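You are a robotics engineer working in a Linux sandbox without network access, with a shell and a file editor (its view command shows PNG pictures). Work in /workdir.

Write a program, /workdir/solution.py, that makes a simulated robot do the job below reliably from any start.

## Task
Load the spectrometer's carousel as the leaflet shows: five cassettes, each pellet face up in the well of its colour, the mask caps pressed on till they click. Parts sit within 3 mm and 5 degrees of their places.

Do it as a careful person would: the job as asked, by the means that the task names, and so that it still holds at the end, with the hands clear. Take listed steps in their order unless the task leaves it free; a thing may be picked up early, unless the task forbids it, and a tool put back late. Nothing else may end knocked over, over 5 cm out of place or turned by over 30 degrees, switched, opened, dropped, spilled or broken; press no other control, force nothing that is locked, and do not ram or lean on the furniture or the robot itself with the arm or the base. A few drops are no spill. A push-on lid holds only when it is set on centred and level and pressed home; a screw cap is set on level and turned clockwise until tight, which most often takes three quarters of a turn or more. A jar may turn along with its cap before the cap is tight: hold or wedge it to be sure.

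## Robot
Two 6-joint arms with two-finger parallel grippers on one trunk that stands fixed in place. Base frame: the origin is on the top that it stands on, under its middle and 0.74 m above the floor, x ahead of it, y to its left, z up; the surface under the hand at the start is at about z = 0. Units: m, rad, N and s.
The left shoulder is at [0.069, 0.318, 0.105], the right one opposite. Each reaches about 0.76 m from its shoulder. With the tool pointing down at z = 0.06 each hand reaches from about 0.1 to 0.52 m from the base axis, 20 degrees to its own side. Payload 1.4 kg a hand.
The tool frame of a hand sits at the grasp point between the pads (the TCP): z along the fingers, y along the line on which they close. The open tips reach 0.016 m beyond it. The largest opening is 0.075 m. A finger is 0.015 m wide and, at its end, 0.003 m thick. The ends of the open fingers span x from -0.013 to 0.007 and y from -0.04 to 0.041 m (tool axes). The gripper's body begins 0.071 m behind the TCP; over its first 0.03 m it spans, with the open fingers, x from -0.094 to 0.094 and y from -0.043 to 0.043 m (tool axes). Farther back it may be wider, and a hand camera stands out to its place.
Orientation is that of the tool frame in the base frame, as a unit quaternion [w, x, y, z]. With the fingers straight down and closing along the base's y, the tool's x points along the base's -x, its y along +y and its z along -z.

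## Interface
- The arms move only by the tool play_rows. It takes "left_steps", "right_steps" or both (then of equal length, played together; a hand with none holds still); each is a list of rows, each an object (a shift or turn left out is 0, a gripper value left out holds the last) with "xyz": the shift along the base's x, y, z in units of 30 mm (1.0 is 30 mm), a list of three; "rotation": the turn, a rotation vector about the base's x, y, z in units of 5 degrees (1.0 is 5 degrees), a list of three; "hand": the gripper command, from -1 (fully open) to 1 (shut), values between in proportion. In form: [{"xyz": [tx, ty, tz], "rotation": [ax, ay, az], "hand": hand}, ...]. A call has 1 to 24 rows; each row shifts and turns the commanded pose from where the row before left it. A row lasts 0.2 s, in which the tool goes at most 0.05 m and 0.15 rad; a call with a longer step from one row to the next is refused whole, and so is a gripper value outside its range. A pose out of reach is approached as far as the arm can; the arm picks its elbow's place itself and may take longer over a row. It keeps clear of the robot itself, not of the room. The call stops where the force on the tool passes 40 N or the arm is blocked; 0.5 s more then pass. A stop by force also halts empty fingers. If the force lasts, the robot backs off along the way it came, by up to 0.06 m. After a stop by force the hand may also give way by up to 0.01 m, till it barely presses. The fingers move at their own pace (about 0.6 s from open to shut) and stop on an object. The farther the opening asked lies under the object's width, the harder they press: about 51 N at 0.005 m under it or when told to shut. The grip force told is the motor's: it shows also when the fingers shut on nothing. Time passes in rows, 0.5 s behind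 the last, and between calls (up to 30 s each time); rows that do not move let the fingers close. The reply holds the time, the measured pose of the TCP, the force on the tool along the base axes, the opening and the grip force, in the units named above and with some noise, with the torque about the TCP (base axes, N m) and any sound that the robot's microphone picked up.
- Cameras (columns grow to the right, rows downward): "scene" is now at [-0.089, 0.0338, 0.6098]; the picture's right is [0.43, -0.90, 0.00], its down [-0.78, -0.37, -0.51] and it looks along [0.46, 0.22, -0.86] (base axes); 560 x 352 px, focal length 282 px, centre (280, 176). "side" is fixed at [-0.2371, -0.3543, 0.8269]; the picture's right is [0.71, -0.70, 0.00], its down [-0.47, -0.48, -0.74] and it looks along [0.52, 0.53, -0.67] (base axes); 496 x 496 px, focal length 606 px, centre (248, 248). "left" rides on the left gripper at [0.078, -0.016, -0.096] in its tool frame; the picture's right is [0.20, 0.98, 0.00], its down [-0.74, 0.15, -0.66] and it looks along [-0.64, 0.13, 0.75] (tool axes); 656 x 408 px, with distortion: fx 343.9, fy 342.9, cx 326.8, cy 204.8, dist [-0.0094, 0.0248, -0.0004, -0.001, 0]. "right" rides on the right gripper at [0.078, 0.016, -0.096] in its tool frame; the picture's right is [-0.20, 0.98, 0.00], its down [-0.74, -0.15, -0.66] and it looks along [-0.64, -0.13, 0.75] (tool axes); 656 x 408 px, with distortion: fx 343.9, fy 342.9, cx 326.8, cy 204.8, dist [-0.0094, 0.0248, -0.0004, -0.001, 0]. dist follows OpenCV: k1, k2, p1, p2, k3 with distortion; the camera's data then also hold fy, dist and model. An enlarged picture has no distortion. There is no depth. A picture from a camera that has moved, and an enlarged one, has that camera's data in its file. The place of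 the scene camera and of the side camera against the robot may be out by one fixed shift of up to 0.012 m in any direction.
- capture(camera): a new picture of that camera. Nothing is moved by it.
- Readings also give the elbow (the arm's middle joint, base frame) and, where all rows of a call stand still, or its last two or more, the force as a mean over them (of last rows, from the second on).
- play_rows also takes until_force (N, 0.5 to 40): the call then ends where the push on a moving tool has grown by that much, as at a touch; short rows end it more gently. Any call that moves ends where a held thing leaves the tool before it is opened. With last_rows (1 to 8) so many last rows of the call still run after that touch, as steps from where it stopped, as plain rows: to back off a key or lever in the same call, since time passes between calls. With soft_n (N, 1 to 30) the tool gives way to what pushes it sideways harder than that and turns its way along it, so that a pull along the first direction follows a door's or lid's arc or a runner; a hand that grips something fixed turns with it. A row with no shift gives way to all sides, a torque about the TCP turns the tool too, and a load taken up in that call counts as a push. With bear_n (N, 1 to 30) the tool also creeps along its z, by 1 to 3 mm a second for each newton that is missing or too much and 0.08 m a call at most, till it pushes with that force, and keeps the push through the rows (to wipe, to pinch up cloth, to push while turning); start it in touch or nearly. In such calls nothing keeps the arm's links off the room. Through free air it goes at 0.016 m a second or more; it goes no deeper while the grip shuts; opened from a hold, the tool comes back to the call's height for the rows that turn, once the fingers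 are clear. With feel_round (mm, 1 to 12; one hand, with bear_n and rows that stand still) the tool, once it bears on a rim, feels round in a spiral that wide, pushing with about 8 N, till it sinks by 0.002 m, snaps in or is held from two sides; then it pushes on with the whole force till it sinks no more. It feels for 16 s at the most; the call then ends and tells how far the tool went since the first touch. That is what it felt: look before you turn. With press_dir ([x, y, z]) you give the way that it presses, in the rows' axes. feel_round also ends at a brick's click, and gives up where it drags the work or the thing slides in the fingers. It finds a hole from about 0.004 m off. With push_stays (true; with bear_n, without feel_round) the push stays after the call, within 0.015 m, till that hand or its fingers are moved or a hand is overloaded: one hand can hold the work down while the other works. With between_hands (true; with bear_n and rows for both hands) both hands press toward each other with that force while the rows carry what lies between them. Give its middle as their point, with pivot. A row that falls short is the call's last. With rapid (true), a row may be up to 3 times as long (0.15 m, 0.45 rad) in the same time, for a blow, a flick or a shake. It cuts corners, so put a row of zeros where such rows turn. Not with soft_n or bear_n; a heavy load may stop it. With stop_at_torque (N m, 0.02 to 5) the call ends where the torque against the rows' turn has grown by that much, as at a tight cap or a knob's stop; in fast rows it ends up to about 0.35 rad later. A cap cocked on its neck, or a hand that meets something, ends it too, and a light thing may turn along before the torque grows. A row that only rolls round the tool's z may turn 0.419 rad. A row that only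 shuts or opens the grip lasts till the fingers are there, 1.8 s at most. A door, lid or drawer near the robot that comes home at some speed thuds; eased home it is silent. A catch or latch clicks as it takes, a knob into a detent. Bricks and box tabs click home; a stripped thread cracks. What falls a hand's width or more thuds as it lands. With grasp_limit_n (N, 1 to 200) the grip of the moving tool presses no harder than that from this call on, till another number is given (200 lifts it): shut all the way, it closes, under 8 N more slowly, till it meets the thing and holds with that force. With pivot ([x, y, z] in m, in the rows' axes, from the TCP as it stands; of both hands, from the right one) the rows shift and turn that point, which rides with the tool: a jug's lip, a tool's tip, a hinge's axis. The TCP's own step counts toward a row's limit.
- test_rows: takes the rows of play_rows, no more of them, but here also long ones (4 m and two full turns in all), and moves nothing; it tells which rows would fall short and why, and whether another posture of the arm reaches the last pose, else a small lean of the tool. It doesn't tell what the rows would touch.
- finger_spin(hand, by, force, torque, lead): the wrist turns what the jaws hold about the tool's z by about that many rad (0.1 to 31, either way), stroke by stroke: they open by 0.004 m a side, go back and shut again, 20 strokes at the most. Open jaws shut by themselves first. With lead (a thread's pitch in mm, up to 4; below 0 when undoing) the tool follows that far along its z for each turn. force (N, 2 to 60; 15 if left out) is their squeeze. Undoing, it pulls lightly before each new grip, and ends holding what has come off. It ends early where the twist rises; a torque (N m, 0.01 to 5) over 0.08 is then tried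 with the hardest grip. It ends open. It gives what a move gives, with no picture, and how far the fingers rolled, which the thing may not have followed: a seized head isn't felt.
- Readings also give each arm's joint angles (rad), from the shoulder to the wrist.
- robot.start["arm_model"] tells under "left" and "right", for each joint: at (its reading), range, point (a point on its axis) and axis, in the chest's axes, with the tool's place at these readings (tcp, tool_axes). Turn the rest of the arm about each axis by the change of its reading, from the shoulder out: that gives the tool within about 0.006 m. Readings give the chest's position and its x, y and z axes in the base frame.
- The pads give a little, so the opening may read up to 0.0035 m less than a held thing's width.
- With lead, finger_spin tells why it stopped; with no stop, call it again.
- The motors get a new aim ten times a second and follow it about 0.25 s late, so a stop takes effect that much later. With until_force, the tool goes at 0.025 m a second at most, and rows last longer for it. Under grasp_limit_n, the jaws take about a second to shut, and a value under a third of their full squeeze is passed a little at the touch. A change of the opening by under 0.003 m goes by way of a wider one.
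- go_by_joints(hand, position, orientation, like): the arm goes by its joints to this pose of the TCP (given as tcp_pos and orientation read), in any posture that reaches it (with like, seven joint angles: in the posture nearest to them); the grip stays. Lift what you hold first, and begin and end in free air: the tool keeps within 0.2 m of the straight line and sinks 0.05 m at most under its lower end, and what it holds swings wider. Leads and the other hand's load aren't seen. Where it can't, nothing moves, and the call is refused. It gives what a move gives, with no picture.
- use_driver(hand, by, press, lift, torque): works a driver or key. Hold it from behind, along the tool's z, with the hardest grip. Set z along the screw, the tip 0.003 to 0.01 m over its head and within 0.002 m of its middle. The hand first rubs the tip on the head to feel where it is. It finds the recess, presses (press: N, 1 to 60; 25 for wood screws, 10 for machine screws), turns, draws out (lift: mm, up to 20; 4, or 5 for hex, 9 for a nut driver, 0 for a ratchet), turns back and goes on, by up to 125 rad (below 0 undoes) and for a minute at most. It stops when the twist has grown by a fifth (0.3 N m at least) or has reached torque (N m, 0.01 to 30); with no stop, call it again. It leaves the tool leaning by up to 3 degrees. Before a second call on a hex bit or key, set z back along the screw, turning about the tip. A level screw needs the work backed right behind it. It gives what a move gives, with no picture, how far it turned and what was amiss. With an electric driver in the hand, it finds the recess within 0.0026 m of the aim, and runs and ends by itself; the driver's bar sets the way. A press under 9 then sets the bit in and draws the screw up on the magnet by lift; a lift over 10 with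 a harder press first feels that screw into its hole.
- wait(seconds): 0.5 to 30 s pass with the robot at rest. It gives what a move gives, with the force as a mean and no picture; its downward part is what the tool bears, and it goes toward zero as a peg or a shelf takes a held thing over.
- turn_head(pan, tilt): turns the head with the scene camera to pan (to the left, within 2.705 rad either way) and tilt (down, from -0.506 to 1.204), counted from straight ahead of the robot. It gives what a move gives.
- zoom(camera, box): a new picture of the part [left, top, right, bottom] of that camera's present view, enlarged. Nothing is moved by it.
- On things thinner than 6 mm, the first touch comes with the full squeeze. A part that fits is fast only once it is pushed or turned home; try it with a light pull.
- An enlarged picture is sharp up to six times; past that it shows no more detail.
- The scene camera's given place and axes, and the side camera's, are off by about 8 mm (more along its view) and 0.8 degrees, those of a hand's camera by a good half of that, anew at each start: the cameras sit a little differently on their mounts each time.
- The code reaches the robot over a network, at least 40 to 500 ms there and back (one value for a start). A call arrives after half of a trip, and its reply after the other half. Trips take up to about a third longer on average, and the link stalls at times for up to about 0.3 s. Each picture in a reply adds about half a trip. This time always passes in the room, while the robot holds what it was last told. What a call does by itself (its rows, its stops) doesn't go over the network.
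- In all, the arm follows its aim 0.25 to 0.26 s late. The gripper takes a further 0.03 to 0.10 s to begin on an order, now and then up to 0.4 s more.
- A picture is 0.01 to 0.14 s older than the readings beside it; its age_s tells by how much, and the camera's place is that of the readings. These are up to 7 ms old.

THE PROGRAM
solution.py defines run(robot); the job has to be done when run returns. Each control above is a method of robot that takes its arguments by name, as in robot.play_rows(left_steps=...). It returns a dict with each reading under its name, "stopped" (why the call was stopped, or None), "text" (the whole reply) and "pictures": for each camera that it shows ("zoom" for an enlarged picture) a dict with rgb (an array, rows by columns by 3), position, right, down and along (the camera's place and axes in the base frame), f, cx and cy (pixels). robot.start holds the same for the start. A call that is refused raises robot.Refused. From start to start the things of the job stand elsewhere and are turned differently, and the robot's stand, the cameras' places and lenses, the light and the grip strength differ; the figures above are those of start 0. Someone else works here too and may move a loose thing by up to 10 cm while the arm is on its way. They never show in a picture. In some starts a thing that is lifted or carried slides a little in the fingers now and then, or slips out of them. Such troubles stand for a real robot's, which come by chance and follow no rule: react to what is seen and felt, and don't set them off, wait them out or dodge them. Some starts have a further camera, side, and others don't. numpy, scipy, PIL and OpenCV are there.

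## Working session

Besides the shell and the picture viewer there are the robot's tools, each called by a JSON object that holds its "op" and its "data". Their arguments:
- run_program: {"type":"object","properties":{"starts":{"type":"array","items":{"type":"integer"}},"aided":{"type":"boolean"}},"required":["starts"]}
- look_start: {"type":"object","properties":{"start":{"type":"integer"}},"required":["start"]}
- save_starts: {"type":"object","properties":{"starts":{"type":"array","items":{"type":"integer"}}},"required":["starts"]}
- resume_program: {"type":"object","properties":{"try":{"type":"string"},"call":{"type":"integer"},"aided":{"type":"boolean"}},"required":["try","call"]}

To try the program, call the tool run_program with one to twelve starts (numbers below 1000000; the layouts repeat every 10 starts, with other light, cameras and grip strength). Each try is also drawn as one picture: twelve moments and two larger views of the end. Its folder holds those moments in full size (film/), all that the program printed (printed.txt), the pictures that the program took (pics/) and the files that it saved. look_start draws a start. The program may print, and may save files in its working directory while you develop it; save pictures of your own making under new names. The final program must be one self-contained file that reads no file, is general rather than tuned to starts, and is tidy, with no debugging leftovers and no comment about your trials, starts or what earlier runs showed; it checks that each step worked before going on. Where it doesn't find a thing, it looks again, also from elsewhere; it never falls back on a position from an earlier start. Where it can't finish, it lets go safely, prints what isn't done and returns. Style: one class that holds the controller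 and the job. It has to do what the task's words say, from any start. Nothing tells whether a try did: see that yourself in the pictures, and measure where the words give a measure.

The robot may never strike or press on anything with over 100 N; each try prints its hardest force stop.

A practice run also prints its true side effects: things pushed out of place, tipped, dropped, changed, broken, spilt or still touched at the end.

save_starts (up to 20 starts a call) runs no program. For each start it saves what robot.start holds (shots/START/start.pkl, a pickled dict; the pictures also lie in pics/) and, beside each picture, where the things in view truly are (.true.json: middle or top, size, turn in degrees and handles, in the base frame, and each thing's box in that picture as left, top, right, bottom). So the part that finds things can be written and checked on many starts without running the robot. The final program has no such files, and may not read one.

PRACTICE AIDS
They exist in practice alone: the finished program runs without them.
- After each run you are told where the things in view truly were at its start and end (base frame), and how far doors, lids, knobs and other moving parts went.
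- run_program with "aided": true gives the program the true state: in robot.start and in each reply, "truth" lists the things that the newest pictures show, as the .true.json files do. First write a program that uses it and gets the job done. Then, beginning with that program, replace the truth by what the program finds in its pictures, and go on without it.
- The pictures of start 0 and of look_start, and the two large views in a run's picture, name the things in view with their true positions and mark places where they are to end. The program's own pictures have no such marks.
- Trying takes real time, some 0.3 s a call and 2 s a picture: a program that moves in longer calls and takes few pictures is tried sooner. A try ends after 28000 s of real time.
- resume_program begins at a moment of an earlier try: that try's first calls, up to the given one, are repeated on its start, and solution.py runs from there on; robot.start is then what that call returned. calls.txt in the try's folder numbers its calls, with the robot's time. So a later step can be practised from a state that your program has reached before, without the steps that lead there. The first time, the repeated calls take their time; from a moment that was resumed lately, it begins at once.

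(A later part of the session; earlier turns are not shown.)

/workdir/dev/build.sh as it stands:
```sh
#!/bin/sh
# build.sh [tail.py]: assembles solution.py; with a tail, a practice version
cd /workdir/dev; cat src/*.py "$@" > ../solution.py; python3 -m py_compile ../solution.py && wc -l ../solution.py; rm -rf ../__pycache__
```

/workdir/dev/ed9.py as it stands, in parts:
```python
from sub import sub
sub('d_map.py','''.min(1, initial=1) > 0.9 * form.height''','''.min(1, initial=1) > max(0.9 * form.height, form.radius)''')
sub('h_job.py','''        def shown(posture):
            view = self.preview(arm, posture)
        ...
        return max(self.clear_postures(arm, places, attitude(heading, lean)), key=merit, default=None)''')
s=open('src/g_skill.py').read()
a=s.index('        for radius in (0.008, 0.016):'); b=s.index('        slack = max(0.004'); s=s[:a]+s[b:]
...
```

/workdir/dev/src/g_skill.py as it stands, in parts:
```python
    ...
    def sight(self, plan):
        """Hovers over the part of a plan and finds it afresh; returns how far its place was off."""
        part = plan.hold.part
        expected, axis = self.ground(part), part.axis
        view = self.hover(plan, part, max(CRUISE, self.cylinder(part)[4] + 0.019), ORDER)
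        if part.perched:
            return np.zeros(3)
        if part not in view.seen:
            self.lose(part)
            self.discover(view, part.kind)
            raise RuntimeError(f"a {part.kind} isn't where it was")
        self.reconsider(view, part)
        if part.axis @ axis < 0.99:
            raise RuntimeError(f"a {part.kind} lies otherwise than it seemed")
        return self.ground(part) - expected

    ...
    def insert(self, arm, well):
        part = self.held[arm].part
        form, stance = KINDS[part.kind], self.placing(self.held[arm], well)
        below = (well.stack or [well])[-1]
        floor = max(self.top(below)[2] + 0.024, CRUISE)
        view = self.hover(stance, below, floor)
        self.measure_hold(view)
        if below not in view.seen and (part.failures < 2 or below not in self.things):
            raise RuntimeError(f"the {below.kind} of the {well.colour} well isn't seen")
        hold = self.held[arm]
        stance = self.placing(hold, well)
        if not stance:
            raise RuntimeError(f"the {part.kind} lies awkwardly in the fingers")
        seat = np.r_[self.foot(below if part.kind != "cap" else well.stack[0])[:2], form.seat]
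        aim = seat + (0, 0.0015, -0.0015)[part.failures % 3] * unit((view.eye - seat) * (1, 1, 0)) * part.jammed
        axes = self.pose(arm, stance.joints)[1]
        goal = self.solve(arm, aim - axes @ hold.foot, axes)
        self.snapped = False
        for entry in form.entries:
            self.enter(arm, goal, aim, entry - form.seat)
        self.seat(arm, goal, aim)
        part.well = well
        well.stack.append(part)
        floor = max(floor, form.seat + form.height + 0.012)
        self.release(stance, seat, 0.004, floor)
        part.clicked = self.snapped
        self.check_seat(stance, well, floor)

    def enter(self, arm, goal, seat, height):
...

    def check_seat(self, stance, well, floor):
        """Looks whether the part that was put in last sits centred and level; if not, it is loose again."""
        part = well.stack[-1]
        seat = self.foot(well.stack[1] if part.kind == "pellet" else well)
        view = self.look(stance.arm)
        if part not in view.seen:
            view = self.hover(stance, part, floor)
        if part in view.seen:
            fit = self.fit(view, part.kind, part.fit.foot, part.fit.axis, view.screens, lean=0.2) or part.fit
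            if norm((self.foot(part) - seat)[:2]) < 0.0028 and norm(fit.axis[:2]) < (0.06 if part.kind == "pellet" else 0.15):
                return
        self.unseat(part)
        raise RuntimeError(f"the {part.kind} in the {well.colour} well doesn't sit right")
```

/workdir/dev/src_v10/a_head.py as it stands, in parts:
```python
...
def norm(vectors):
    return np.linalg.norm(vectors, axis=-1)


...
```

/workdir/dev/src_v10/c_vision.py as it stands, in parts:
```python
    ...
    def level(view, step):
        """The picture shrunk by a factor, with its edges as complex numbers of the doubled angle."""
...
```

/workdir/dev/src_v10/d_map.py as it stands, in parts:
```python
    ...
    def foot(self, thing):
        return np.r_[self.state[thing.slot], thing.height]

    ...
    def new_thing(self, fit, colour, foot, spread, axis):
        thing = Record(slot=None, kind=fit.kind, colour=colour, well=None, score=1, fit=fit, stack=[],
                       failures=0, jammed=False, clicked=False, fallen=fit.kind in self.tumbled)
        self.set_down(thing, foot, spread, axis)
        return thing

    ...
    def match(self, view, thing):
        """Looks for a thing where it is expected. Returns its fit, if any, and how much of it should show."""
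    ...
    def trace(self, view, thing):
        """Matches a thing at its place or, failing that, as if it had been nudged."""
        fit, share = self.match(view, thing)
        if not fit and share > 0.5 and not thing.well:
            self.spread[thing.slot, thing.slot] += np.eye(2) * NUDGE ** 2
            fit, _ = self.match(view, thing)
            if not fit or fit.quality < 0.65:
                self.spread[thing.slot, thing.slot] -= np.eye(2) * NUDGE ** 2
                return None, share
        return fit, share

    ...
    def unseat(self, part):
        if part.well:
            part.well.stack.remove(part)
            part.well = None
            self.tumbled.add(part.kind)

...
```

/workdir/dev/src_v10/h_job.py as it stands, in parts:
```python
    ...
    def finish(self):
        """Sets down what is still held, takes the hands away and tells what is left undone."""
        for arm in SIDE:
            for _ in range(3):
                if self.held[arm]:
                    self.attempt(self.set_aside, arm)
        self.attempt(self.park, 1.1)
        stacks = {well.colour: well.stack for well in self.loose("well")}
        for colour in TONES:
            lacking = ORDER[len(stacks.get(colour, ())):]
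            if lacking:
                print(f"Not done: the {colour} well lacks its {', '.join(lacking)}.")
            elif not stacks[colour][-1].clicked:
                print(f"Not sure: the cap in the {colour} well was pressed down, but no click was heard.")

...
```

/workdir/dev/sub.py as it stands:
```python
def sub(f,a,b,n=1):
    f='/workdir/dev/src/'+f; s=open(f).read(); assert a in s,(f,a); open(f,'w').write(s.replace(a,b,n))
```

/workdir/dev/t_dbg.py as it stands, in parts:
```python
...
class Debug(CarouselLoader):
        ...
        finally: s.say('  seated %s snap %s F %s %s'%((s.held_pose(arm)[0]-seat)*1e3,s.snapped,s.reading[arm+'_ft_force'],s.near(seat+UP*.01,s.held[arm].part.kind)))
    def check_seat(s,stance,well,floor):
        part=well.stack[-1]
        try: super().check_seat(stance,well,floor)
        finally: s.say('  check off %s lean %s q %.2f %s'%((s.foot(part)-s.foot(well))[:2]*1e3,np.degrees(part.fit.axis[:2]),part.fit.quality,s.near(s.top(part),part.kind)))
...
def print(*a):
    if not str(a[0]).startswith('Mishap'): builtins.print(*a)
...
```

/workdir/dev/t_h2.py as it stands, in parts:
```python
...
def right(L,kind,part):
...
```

View /tmp/a.png

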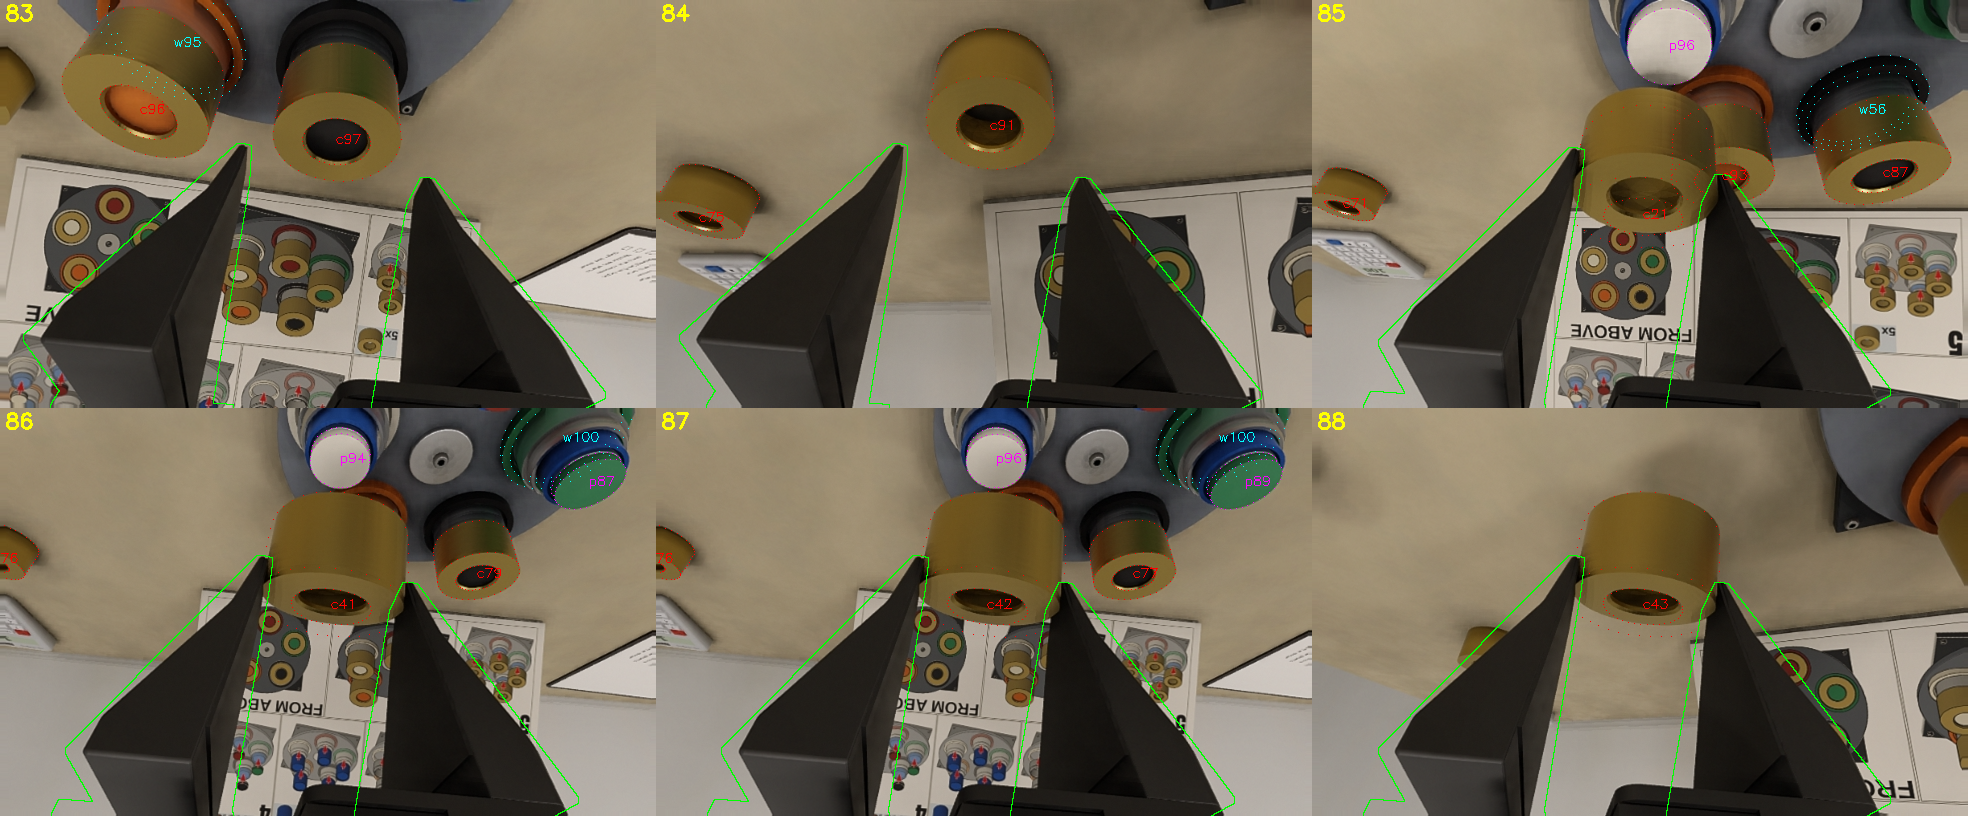

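```bash
cd /workdir/dev; cp -r src src_v11; cat > ed10.py <<'EOF'
from sub import sub
sub('d_map.py','''        """Matches a thing at its place or, failing that, as if it had been nudged."""
        fit, share = self.match(view, thing)
        if not fit and share > 0.5 and not thing.well:''','''        """Matches a thing at its place or, failing that and unless it is part of a stack, as if it had been nudged."""
        fit, share = self.match(view, thing)
        if not fit and share > 0.5 and not thing.well and not thing.stack:''')
sub('d_map.py','jammed=False, clicked=False,','jammed=False, confirmed=False,')
sub('g_skill.py','''        part.clicked = self.snapped
        self.check_seat(stance, well, floor)
''','''        sits = self.sits_right(stance, well, floor)
        if not sits and not self.snapped:
            self.unseat(part)
            raise RuntimeError(f"the {part.kind} in the {well.colour} well doesn't sit right")
        part.confirmed = sits and self.snapped
''')
sub('g_skill.py','''    def check_seat(self, stance, well, floor):
        """Looks whether the part that was put in last sits centred and level; if not, it is loose again."""
''','''    def sits_right(self, stance, well, floor):
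        """Looks whether the part that was put in last sits centred and level."""
''')
sub('g_skill.py','''        if part in view.seen:
            fit = self.fit(view, part.kind, part.fit.foot, part.fit.axis, view.screens, lean=0.2) or part.fit
            if norm((self.foot(part) - seat)[:2]) < 0.0028 and norm(fit.axis[:2]) < (0.06 if part.kind == "pellet" else 0.15):
                return
        self.unseat(part)
        raise RuntimeError(f"the {part.kind} in the {well.colour} well doesn't sit right")
''','''        if part not in view.seen:
            return False
        fit = self.fit(view, part.kind, part.fit.foot, part.fit.axis, view.screens, lean=0.2) or part.fit
        return norm((self.foot(part) - seat)[:2]) < 0.0028 and norm(fit.axis[:2]) < (0.06 if part.kind == "pellet" else 0.15)
''')
sub('h_job.py','''            elif not stacks[colour][-1].clicked:
                print(f"Not sure: the cap in the {colour} well was pressed down, but no click was heard.")''','''            elif not stacks[colour][-1].confirmed:
                print(f"Not sure: the cap in the {colour} well wasn't both heard to click and seen to sit right.")''')
EOF
python3 ed10.py; python3 - <<'EOF'
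s=open('/workdir/dev/t_dbg.py').read()
s=s.replace("def check_seat(s,stance,well,floor):","def sits_right(s,stance,well,floor):").replace("try: super().check_seat(stance,well,floor)","try: return super().sits_right(stance,well,floor)")
open('/workdir/dev/t_dbg.py','w').write(s)
EOF
grep -n "check_seat\|clicked" src/*.py t_dbg.py t_h4.py; cat src/e_motion.py
```

```text
    # ---------------------------------------------------------------- moving

    @staticmethod
    def steps_between(path):
        """The tool's shifts and turns from each posture to the next."""
        places, axes = forward(np.asarray(path))
        turns = Rotation.from_matrix(axes[1:] @ axes[:-1].transpose(0, 2, 1)).as_rotvec()
        return np.diff(places[:, -1], axis=0), turns

    def rows_for(self, path):
        return [{"xyz": (shift / 0.03).tolist(), "rotation": (np.degrees(rotation) / 5).tolist()}
                for shift, rotation in zip(*self.steps_between(path))]

    def send(self, arm, commands, opening=None):
        """Plays a path of joint commands; raises RuntimeError where the arm doesn't get through."""
        path = [self.command[arm]]
        for command in commands:
            shifts, turns = self.steps_between(np.linspace(path[-1], command, 9))
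            count = 1 + int(8 * max(norm(shifts).max() / 0.044, norm(turns).max() / 0.135))
            path += list(np.linspace(path[-1], command, count + 1)[1:])
        rows = self.rows_for(path)
        if opening is not None:
            rows[0]["hand"] = float(1 - 2 * min(opening, WIDEST) / WIDEST)
        for start in range(0, len(rows), 24):
            self.reading = self.robot.play_rows(**{arm + "_steps": rows[start:start + 24]})
            self.snapped |= "snap" in self.reading["text"] or "click" in self.reading["text"]
            trouble = self.reading["stopped"] or ("out of reach" in self.reading["text"] and "it fell short")
            if trouble:
                self.take_up(arm)
                raise RuntimeError(f"the {arm} arm stopped: {trouble}")
        self.command[arm] = path[-1]

    def take_up(self, arm):
        """Makes the commanded pose known: the present one, or one a little above it."""
        self.command[arm] = self.joints(arm)
        for lift in (0.0, 0.03, 0.1):
            joints = np.clip(self.joints(arm) - lift * SHOULDER, LOWER, UPPER)
            places, axes = forward(joints)
            sign = -SIDE[arm]
            like = [sign * joints[0], joints[1], 0.0, *joints[2:4], sign * joints[4] + np.pi / 2, sign * joints[5]]
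            try:
                self.reading = self.robot.go_by_joints(
                    hand=arm, position=(FOOT[arm] + places[-1]).tolist(), like=[float(angle) for angle in like],
                    orientation=np.roll(Rotation.from_matrix(axes).as_quat(), 1).tolist())
            except self.robot.Refused:
                continue
            self.reading, self.command[arm] = self.robot.wait(seconds=0.5), joints
            break

    def follow(self, arm, path, push=None, learn=False):
        """Takes the joints along a path, leading each by its friction, and leaves them unloaded.

        With push, a force at the fingertips is kept up on the way. With learn, the friction is
        corrected by what each joint falls short.
        """
        joints, way, commands = self.joints(arm), np.zeros(6, int), []
        far, rest = abs(path[-1] - joints).max() > 0.03, self.command[arm] if push is None else joints
        for goal in path:
            moving = abs(goal - joints) > 0.0012
            way, joints = np.where(moving, np.sign(goal - joints), way).astype(int), np.where(moving, goal, joints)
            lag = LAG + LAG_PER_LOAD * abs(weight(joints)) + self.extra_lag[arm][way, range(6)]
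            load = 0 if push is None else push @ self.jacobian(arm, joints, PAD) / STIFFNESS
            rest = np.where(way != 0, joints, rest)
            commands.append(rest + way * lag + load)
        self.send(arm, commands + commands[-1:] * (1 + far) + [rest + load])
        if learn:
            short = np.clip(way * (joints - self.joints(arm)), -0.008, 0.008)
            self.extra_lag[arm][way, range(6)] = np.clip(self.extra_lag[arm][way, range(6)] + 0.5 * short,
                                                         -0.6 * LAG, 0.02)

    def grip(self, arm, opening):
        self.send(arm, [self.command[arm]], opening)
        return self.reading[arm + "_opening"]

    def hindrance(self, arm, path):
        """What the robot says where it would be in its own way on a path; None where it wouldn't."""
        picked = [path[k] for k in np.unique(np.linspace(0, len(path) - 1, 24).astype(int))]
        reply = self.robot.test_rows(**{arm + "_steps": self.rows_for([self.command[arm], *picked])})
        return reply["text"] if "hand would fall short" in reply["text"] else None

    def eased(self, corners):
        """Postures along a path with corners, a row apart, spaced for a gentle start and end."""
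        fine = np.vstack([np.linspace(start, end, 16) for start, end in zip(corners, corners[1:])])
        shifts, turns = self.steps_between(fine)
        rows = np.r_[0, np.cumsum(np.maximum(norm(shifts) / 0.036, norm(turns) / 0.105) + 1e-9)]
        counts = np.arange(1, int(rows[-1]) + 4)
        times = np.cumsum(np.minimum(1, np.minimum(counts / 2, counts[::-1] / 3)))
        return np.array([np.interp(times / times[-1] * rows[-1], rows, joint) for joint in fine.T]).T

    def raised(self, arm, joints, heights):
        """Postures with the tool higher by these heights: straight up, or else by the shoulder alone."""
        place, axes = self.pose(arm, joints)
        reach, heights = self.polar(arm, place)[1], np.reshape(heights, (-1, 1))
        straight = self.solve(arm, place + heights * UP, np.tile(axes, (len(heights), 1, 1)))
        if reach < 0.5 and np.isfinite(straight).all():
            return straight
        return joints - SHOULDER * heights / max(reach - 0.02, 0.1)

    def headroom(self, arm, joints, floor=CRUISE):
        """How far the hand, with what it holds, has to rise to be above a height."""
        centres, radii = self.body(arm, joints)
        return floor - (centres[:-5, 2] - radii[:-5]).min()

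    def uncramped(self, arm, path):
        """The beginning of a path, as far as the robot's own parts leave room for it."""
        room = self.room(arm, path, self.reading[arm + "_opening"])
        return path[np.minimum.accumulate(room) > min(0.008, room[0] - 0.004)]

    def ascent(self, arm, joints, floor=CRUISE):
        """Postures that lift the hand over a height, and higher on a stretched arm, which wavers."""
        height = max(0.0, self.headroom(arm, joints, floor + np.interp(joints[2], (0.6, 1.0), (0.025, 0))))
        return self.uncramped(arm, self.raised(arm, joints, np.r_[0, min(0.003, height), np.linspace(0, height, 6)[1:]]))

    def rise(self, arm, floor=CRUISE):
        path = self.ascent(arm, self.joints(arm), floor)
        if abs(path[-1] - path[0]).max() > 0.005:
            self.follow(arm, path[1:])

    def settle(self, arm, point, target, tolerance, ahead=0.0):
        """Brings a point of the tool to a target with the shoulder and the wrist.

        The tolerance is one length, or one for each of the base's axes. With ahead, only the wrist
        moves: it aims so that lowering the shoulder by about that angle will bring the point there.
        Returns the angle that is then left.
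        """
        for leniency in (1, 1, 1, 1, 1.3, 1.6, 2, 2.5, 3, np.inf):
            joints = self.joints(arm) + ahead * SHOULDER
            place, axes = self.pose(arm, joints)
            jacobian, step = self.jacobian(arm, joints, point)[:, (1, 3, 4)], np.zeros(6)
            step[[1, 3, 4]] = np.linalg.solve(jacobian.T @ jacobian + 0.04 ** 2 * np.eye(3),
                                              jacobian.T @ (target - place - axes @ point))
            if ahead:
                ahead, step[1] = ahead + step[1], 0
            if norm(jacobian @ step[[1, 3, 4]] / tolerance) < leniency:
                return ahead
            self.follow(arm, [self.joints(arm) + step], learn=True)
```

```bash
cd /workdir/dev; cat src/f_plan.py
```

```text
    # ---------------------------------------------------------------- planning

    @staticmethod
    def clearance(centres, radii, cylinders):
        """For each posture, the least distance between its balls and some upright cylinders."""
        cylinders = np.array(cylinders)
        near = (cylinders[:, :2] + cylinders[:, 2:3] > centres[..., :2].min((0, 1)) - 0.1).all(1)
        near &= (cylinders[:, :2] - cylinders[:, 2:3] < centres[..., :2].max((0, 1)) + 0.1).all(1)
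        x, y, radius, foot, top = np.float32(cylinders[near]).T
        east, north, high = np.float32(np.moveaxis(centres, -1, 0)[..., None])
        apart = np.maximum(np.hypot(east - x, north - y) - radius, np.maximum(foot - high, high - top))
        return (apart.min(-1, initial=1) - radii - 0.003 * (radii > 0)).min(-1)

    @staticmethod
    def room(arm, joints, opening):
        """For each posture, how far the arm keeps from the robot's own parts, as the robot's guard reckons it."""
        balls = GUARDED + np.outer(np.arange(len(GUARDED)) < 2, (0, opening / 2, 0, 0))
        balls = np.vstack([balls, balls * (1, -1, 1, 1), (0.082, -0.018 * SIDE[arm], -0.117, 0.024)])
        places, axes = forward(joints)
        places = places + FOOT[arm]
        hand = places[:, -1:] + balls[:, :3] @ np.swapaxes(axes, -1, -2)
        centres = np.hstack([hand, places[:, 4:5], np.linspace(places[:, 2], places[:, 1], 5, axis=1)])
        radii = np.r_[balls[:, 3], 0.042, 0.048, [0.033] * 4]
        gaps = [from_rod(centres, start, end) - radii - radius for start, end, radius in OWN_PARTS]
        return np.hstack([*gaps, from_rod(hand, places[:, :1], places[:, 1:2]) - balls[:, 3] - 0.037]).min(1)

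    def gaps(self, arm, joints, opening, cylinders, laden=True):
        """For each posture: the gap to known things, to ground never seen bare, and the lowest height.

        What stands unknown on the table is taken to taper upward; beyond its edges there may be walls.
        """
        centres, radii = self.body(arm, joints, opening, laden)
        centres, radii = centres[:, :-2], radii[:-2]
        room = self.room(arm, joints, opening) - self.guard_margin
        known = np.minimum(self.clearance(centres, radii, cylinders), room / 2)
        cells = self.cell(centres)
        unknown = (np.minimum(centres[..., 2] / 6 - self.inland[cells], -0.01 - self.off_table[cells]) - radii).min(-1)
        return known, unknown, (centres[..., 2] - radii - 0.003 * (radii > 0)).min(-1)

    def risks(self, arm, joints, opening, cylinders):
        """What speaks against each of some postures at a part; infinite where one can't be taken."""
        costs, valid = np.full(len(joints), np.inf), joints[:, 2] >= self.least_elbow
        if valid.any():
            joints = joints[valid]
            known, unknown, lowest = self.gaps(arm, joints, opening, cylinders, laden=False)
            cost = 5 * np.exp(-known / 0.004) + 40 * np.clip(0.02 - unknown, 0, 0.1)
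            cost += np.exp(-np.minimum(joints - LOWER, UPPER - joints) / 0.1).sum(-1)
            cost += 30 * np.maximum(0, 1 - joints[:, 2]) ** 2
            for other, shunned in self.shunned:
                cost += 5 * (other == arm) * np.exp(-(norm(joints - shunned) / 0.3) ** 2)
            costs[valid] = np.where((known > 0.0005) & (lowest > 0.001), cost, np.inf)
        return costs

    @staticmethod
    def hold_at(part, lean, tip=0.0, along=0.0, higher=0.0):
        """Where a part's foot and axis lie in the frame of a tool that grips it at a lean.

        The part is tipped from upright by an angle, toward the heading of the tool. The grip may lie
        off the usual place, by a share of its height along it or by some length higher.
        """
        form, up, axis = KINDS[part.kind], attitude(0, lean).T @ UP, attitude(0, lean + tip).T @ UP
        across = np.interp(lean, (-0.6, 0.35, 1.0), (-0.007, -0.003, 0.002))
        corner = min((x - across) * up[0] for x in (-0.01, 0.005))
        depth = form.height / 2 - form.hold if abs(np.cos(tip)) > 0.95 else 0.005
        middle = np.array([across, 0, PAD[2]]) + (depth + corner - higher) * up
        return held_as(part, middle - (0.5 + along) * form.height * axis, axis)

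    def stance(self, arm, hold, ground, cylinders, tip=0.0, headings=HEADINGS):
        """The best posture and opening for a hand whose part rests over a point at a tip, or None."""
        form, found = KINDS[hold.part.kind], []
        axes = attitude(self.polar(arm, ground)[0] + headings, hold.lean - tip)
        middle = ground + half_height(form, np.cos(tip)) * UP
        joints = self.solve(arm, middle - axes @ (hold.foot + form.height / 2 * hold.axis), axes)
        for margin, extra in ((0.007, 0), (0.0035, 1.5)):
            opening = 2 * (form.radius + margin)
            costs = self.risks(arm, joints, opening, cylinders) + 0.7 * headings ** 2 + extra
            if np.isfinite(costs.min()):
                found.append(Record(arm=arm, hold=hold, opening=opening, cost=costs.min(), stroke=None,
                                    joints=joints[costs.argmin()], axis=axes[costs.argmin()] @ hold.axis))
        return cheapest(found)

    @staticmethod
    def landings(hold):
        """The tips at which a held part can be let go, the best first.

        Each tells how many quarter turns from upright the part will then come to rest.
        """
        form, found = KINDS[hold.part.kind], []
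        brinks = np.pi / 2 + np.array([-1, 1]) * np.arctan2(form.height / 2, form.radius)
        for tip in (0.0, np.pi / 2, -np.pi / 2, np.pi, *wrapped(hold.lean - LEANS)):
            if LEANS[0] - 0.05 < wrapped(hold.lean - tip) < LEANS[-1] + 0.05 and abs(abs(tip) - brinks).min() > 0.24:
                turns = (abs(tip) > brinks).sum()
                fall = abs(abs(tip) - turns * np.pi / 2)
                found.append(Record(tip=tip, turns=turns, fall=fall, cost=12 * turns + 8 * fall))
        return sorted(found, key=lambda landing: landing.cost)

    def grasps(self, arm, part, ground, axis, cylinders, leans=LEANS):
        """The best stance at each lean for gripping a part that rests over a point, with its axis so."""
        ways, found = [(np.pi * (axis[2] < 0), HEADINGS, 0)], []
        if norm(axis[:2]) > 0.15:
            ahead = np.arctan2(axis[1], axis[0]) - self.polar(arm, ground)[0]
            skews = np.array([0, -0.5, 0.5, -1, 1]) / norm(axis[:2])
            ways = [(sign * np.arccos(axis[2]), wrapped(ahead + np.pi * (sign < 0) + skew * skews), skew - 0.1)
                    for sign in (1, -1) for skew in (0.1, 0.3)[:1 + part.perched]]
        offsets = product((0, -0.25, 0.25), (0, 0.006)) if part.perched and abs(axis[2]) < 0.7 else [(0, 0)]
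        for (tip, headings, skew), lean, (along, higher) in product(ways, leans, offsets):
            if grasp := self.stance(arm, self.hold_at(part, lean, tip, along, higher), ground, cylinders, tip, headings):
                grasp.cost += 3 * (lean - 0.33) ** 2 if axis[2] == 1 else self.landings(grasp.hold)[0].cost
                grasp.cost += 15 * skew + 10 * abs(along) + 500 * higher
                found.append(grasp)
        return found

    def nearest_arm(self, point):
        return min(SIDE, key=lambda arm: self.polar(arm, point)[1])

    def main_arm(self):
        return self.nearest_arm(self.carousel())

    def placing(self, hold, well):
        foot = np.r_[self.foot(well)[:2], KINDS[hold.part.kind].seat]
        return self.stance(self.main_arm(), hold, foot, self.obstacles([well, hold.part, *well.stack]))

    def plan(self, part, well=None, spared=()):
        """The cheapest way to take up a part: for a well, for setting it aside, or failing that to drag it."""
        main, cylinders, upright = self.main_arm(), self.around(part, spared), part.axis[2] == 1
        placings = [self.placing(self.hold_at(part, lean), well) for lean in LEANS if well and upright]
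        placings = {placing.hold.lean: placing.cost for placing in placings if placing}
        detour = 4 + min((cost + 3 * (lean - 0.33) ** 2 for lean, cost in placings.items()), default=0)
        plans = [grasp for arm in SIDE for grasp in self.grasps(arm, part, self.ground(part), part.axis, cylinders)]
        for grasp in plans:
            lean = grasp.hold.lean
            direct = placings.get(lean, np.inf) + 30 * max(0, lean - 0.55, 0.1 - lean)
            grasp.hold.aside = grasp.arm != main or direct > detour
            grasp.cost += detour + 2 * (grasp.arm != main) if grasp.hold.aside else direct
        if self.ground(part)[2] < 0.005 and all(grasp.cost > (25 if upright else 50) for grasp in plans):
            plans += [self.plan_drag(arm, part, cylinders) for arm in SIDE]
        return cheapest(plans)

    def awkwardness(self, arm, points, easy):
        """How far points lie beyond an arm's easy reach, or too near to the robot and the carousel."""
        x, y, radius, foot, top = np.array(self.fixtures()).T[..., None]
        lacking = np.where(top > 0.04, 0.12, 0.03) + radius - np.hypot(points[:, 0] - x, points[:, 1] - y)
        return np.maximum(0, self.polar(arm, points)[1] - easy) + (lacking * (foot < 0.2)).max(0).clip(0)

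    def plan_drag(self, arm, part, cylinders):
        """A stroke with the shut fingers on a part's top that draws it to a better place, or None.

        It holds best where the fingers reach past the far rim and bear on it with their sloping side.
        A part that rolls goes half as far as the fingers, so they begin well beyond it.
        """
        form, (*middle, girth, _, height) = KINDS[part.kind], self.cylinder(part)
        top, plans = np.array([*middle, height]), []
        bearing, reach = self.polar(arm, top)
        easy = 0.58 if abs(part.axis[2]) > 0.5 else 0.46
        length = 0.04 if reach < easy else np.clip(reach - easy - 0.02, 0.02, 0.04)
        ways = -turn(2, bearing + np.radians(np.arange(0, 360, 20)))[..., 0]
        gains = (self.awkwardness(arm, top[None], easy) - self.awkwardness(arm, top + length * ways, easy)) / length
        x, y, radius, foot, _ = np.array(cylinders).T[..., None]
        headings = np.arange(-0.6, 0.61, 0.1) if reach > 0.58 else np.arange(-3, 3.1, 0.25)
        leans = np.arange(0.95, 1.41, 0.05) if reach > 0.58 else np.arange(0.3, 1.3, 0.15)
        axes = np.array([attitude(bearing + heading, lean, roll)
                         for heading, lean, roll in product(headings, leans, (-np.pi / 2, np.pi / 2))])
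        for way, gain in zip(ways[gains > 0.6], gains[gains > 0.6]):
            lane = top + np.linspace(0.3, 1, 4)[:, None] * length * way
            if ((np.hypot(lane[:, 0] - x, lane[:, 1] - y) < radius + girth + 0.002) & (foot < 0.03)).any():
                continue
            wedged = (abs(np.arccos(-axes[:, 2, 2]) - 1.05) < 0.11) & (unit(axes[:, :2, 2]) @ way[:2] < -0.93)
            strokes = [(behind, form.drag, axes) for behind in (0.01, 0.005, 0.0, -0.005, -0.01)]
            if wedged.any() and abs(part.axis[2]) > 0.5:
                strokes.append((form.edges[0, 0, 0] + 0.007, 3.0, axes[wedged]))
            if abs(part.axis[2]) < 0.5 and abs(part.axis @ way) < 0.7:
                flat = (-axes[:, 2, 2] < np.cos(0.9)) & (unit(axes[:, :2, 2]) @ way[:2] < -0.8)
                strokes += [(length / 2 + spare, 1.0, axes[flat]) for spare in (0.01, 0.005) if flat.any()]
            for behind, force, tools in strokes:
                tips = top - behind * way + np.outer((0, length), way)
                ends = [self.solve(arm, tip - tools @ PAD, tools) for tip in tips]
                costs = sum(self.risks(arm, joints, 0, cylinders) for joints in ends) / 2
                costs += 28 - 3 * gain - 300 * behind + 4 * (1 + tools[:, 2, 2]) + 25 * (part.axis[2] < 0.5)
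                if np.isfinite(costs.min()):
                    plans.append(Record(arm=arm, hold=Record(part=part), opening=0, cost=costs.min(),
                                        joints=ends[0][costs.argmin()], stroke=length * way, force=force))
        return cheapest(plans)

    def plan_clearing(self, part, depth=2):
        """A plan for a neighbour that keeps the hand from a part, or None."""
        others = [thing for kind in ORDER for thing in self.loose(kind) if thing is not part]
        others = sorted(others, key=lambda thing: norm(self.foot(thing) - self.foot(part)))[:6]
        others = [thing for thing in others if norm(self.foot(thing) - self.foot(part)) < 0.2]
        if not self.plan(part, spared=others):
            return None
        blockers = [thing for thing in others if self.plan(part, spared=[thing])] or others
        plan = cheapest(self.plan(thing) for thing in blockers)
        if not plan and depth > 1:
            plan = cheapest(self.plan_clearing(thing, depth - 1) for thing in blockers[:3])
        return plan

    def free_spots(self, arm):
        """Places on the table with room round them, each with what speaks against it, the best first."""
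        room = CELL * cv2.distanceTransform(np.uint8(self.bare & ~self.taken()), cv2.DIST_L2, 5)
        costs = 40 * np.maximum(0, 0.075 - room) + 1.5 * norm(GROUND - self.pose(arm)[0])
        costs += 10 * np.maximum(0, abs(self.polar(self.main_arm(), GROUND)[1] - 0.38) - 0.12)
        costs += norm(GROUND - self.carousel())
        costs[(room < KINDS[self.held[arm].part.kind].radius + 0.008) | (self.polar(arm, GROUND)[1] > 0.7)] = np.inf
        spots = []
        while len(spots) < 60 and np.isfinite(costs.min()):
            spots.append((GROUND.reshape(-1, 3)[costs.argmin()], costs.min()))
            costs[norm(GROUND - spots[-1][0]) < 0.04] = np.inf
        return spots

    def plan_landing(self, arm, landing, spot, cost):
        """A stance that lets the held part go at a spot where the main arm takes it easily, or None."""
        hold, cylinders = self.held[arm], self.obstacles()
        headings = np.radians([-100, -80, 80, 100]) if landing.turns == 1 else HEADINGS
        stance = any_plan(self.stance(arm, hold, spot + drop * UP, cylinders, landing.tip, headings)
                          for drop in (0, 0.006)[:1 + (landing.tip != 0)])
        if not stance:
            return None
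        stance.axis = (UP, unit(stance.axis * (1, 1, 0)), -UP)[landing.turns]
        leans = LEANS if landing.turns else (0.2, 0.4)
        again = cheapest(self.grasps(self.main_arm(), hold.part, spot, stance.axis, cylinders, leans))
        if again:
            stance.cost, stance.spot, stance.fall = stance.cost + again.cost + cost, spot, landing.fall
        return again and stance

    def plan_aside(self, arm):
        """A stance that sets the held part on free table, as nearly upright as the hand can, or None."""
        spots = self.free_spots(arm)
        return any_plan(cheapest(islice(filter(None, (self.plan_landing(arm, landing, *spot) for spot in spots)), 8))
                        for landing in self.landings(self.held[arm]))

    def way_out(self, arm, joints, opening):
        """A posture beside a cramped one, from which the arm folds most freely."""
        place, axes = self.pose(arm, joints)
        shifts = [far * way + up * UP for far, way, up in
                  product((0.05, 0.1), turn(2, np.arange(8) * np.pi / 4)[..., 0], (0.0, 0.04))]
        postures = self.solve(arm, place + shifts, np.tile(axes, (len(shifts), 1, 1)))

        def gap(posture):
            path = np.vstack([np.linspace(joints, posture, 6)[2:], np.linspace(posture, folded(posture), 12)])
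            return min(0.01, self.gaps(arm, path, opening, self.obstacles())[0].min())

        return max([joints, *postures[np.isfinite(postures).all(-1)]], key=gap)

    def routes(self, arm, goal, opening):
        """Paths of postures to a goal that keep clear of the things, by way of higher or more folded ones."""
        cylinders, ends = self.obstacles(), [self.joints(arm), goal]
        for cramped in (False, True):
            start, end = (self.way_out(arm, joints, opening) if cramped else joints for joints in ends)
            options = [[], [np.r_[end[0], start[1:]]], [np.r_[start[0], end[1:]]]]
            pairs = [[self.raised(arm, joints, height)[0] for joints in (start, end)] for height in (0.02, 0.04, 0.08)]
            pairs += [[folded(joints, share) for joints in (start, end)] for share in (0.3, 0.6, 1.0)]
            options += [option for pair in pairs for option in (pair[:1], pair[1:], pair)]
            plans = []
            for option in options:
                path = self.eased([ends[0], start, *option, end, goal])
                fine = np.vstack([*ends, path, (path[1:] + path[:-1]) / 2])
                known, unknown, lowest = self.gaps(arm, fine, opening, cylinders)
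                if known.min() > min(0.003, *(known[:2] - 0.001)) and (abs(fine.clip(LOWER, UPPER) - fine) < 0.04).all():
                    cost = 0.1 * len(path) + 10 * np.exp(-known / 0.006).mean() + 10 * np.exp(-known.min() / 0.006)
                    cost += 200 * np.clip(0.02 - unknown, 0, 0.1).mean() + 100 * np.clip(0.02 - unknown, 0, 0.1).max()
                    plans.append(Record(path=path, cost=cost + 300 * max(0, CRUISE - 0.008 - lowest.min())))
            yield from (plan.path for plan in sorted(plans, key=lambda plan: plan.cost)[:3])

    def make_room(self, arm, postures):
        """Folds the other arm and swings it to where it keeps clear of some postures of this one."""
        other = next(other for other in SIDE if other != arm)
        centres, radii = self.body(arm, np.array(postures))
        now = self.joints(other)

        def gap(joints):
            balls, sizes = self.body(other, joints)
            return (norm(centres[:, radii > 0, None] - balls[::3]) - radii[radii > 0, None] - sizes[::3]).min()

        if abs(now - FOLDED)[1:].max() > 0.1 or gap(now) < 0.05:
            swings = SIDE[other] * np.arange(-0.4, 2.3, 0.2)
            swing = max(swings, key=lambda swing: min(gap(FOLDED + swing * SWING), 0.09) - 0.005 * abs(swing - now[0]))
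            self.travel(other, FOLDED + swing * SWING, alone=True)

    def travel(self, arm, goal, opening=None, onward=(), alone=False):
        """Takes an arm to a posture through free air, if it can also go onward from there; a held part stays held."""
        if opening is not None and not self.held[arm] and abs(opening - self.reading[arm + "_opening"]) > 0.002:
            self.grip(arm, opening)
        if abs(goal - self.joints(arm)).max() < 0.01:
            return None
        trouble = f"the {arm} arm has no free way"
        for path in self.routes(arm, goal, self.reading[arm + "_opening"]):
            if not alone:
                self.make_room(arm, [*path, *onward])
            if not (trouble := self.hindrance(arm, [*path, *onward])):
                self.follow(arm, path)
                return self.take_up(arm)
        raise RuntimeError(trouble)
```

```bash
cd /workdir/dev; ./build.sh && python3 lint.py; ./build.sh t_dbg.py
```

```text
2019 ../solution.py
unused globals ['run']
unused methods ['__init__']
attrs stored never read set()
record fields never read {None}
undefined self top
undefined thing top
longest 127 4
[]
2119 ../solution.py
```

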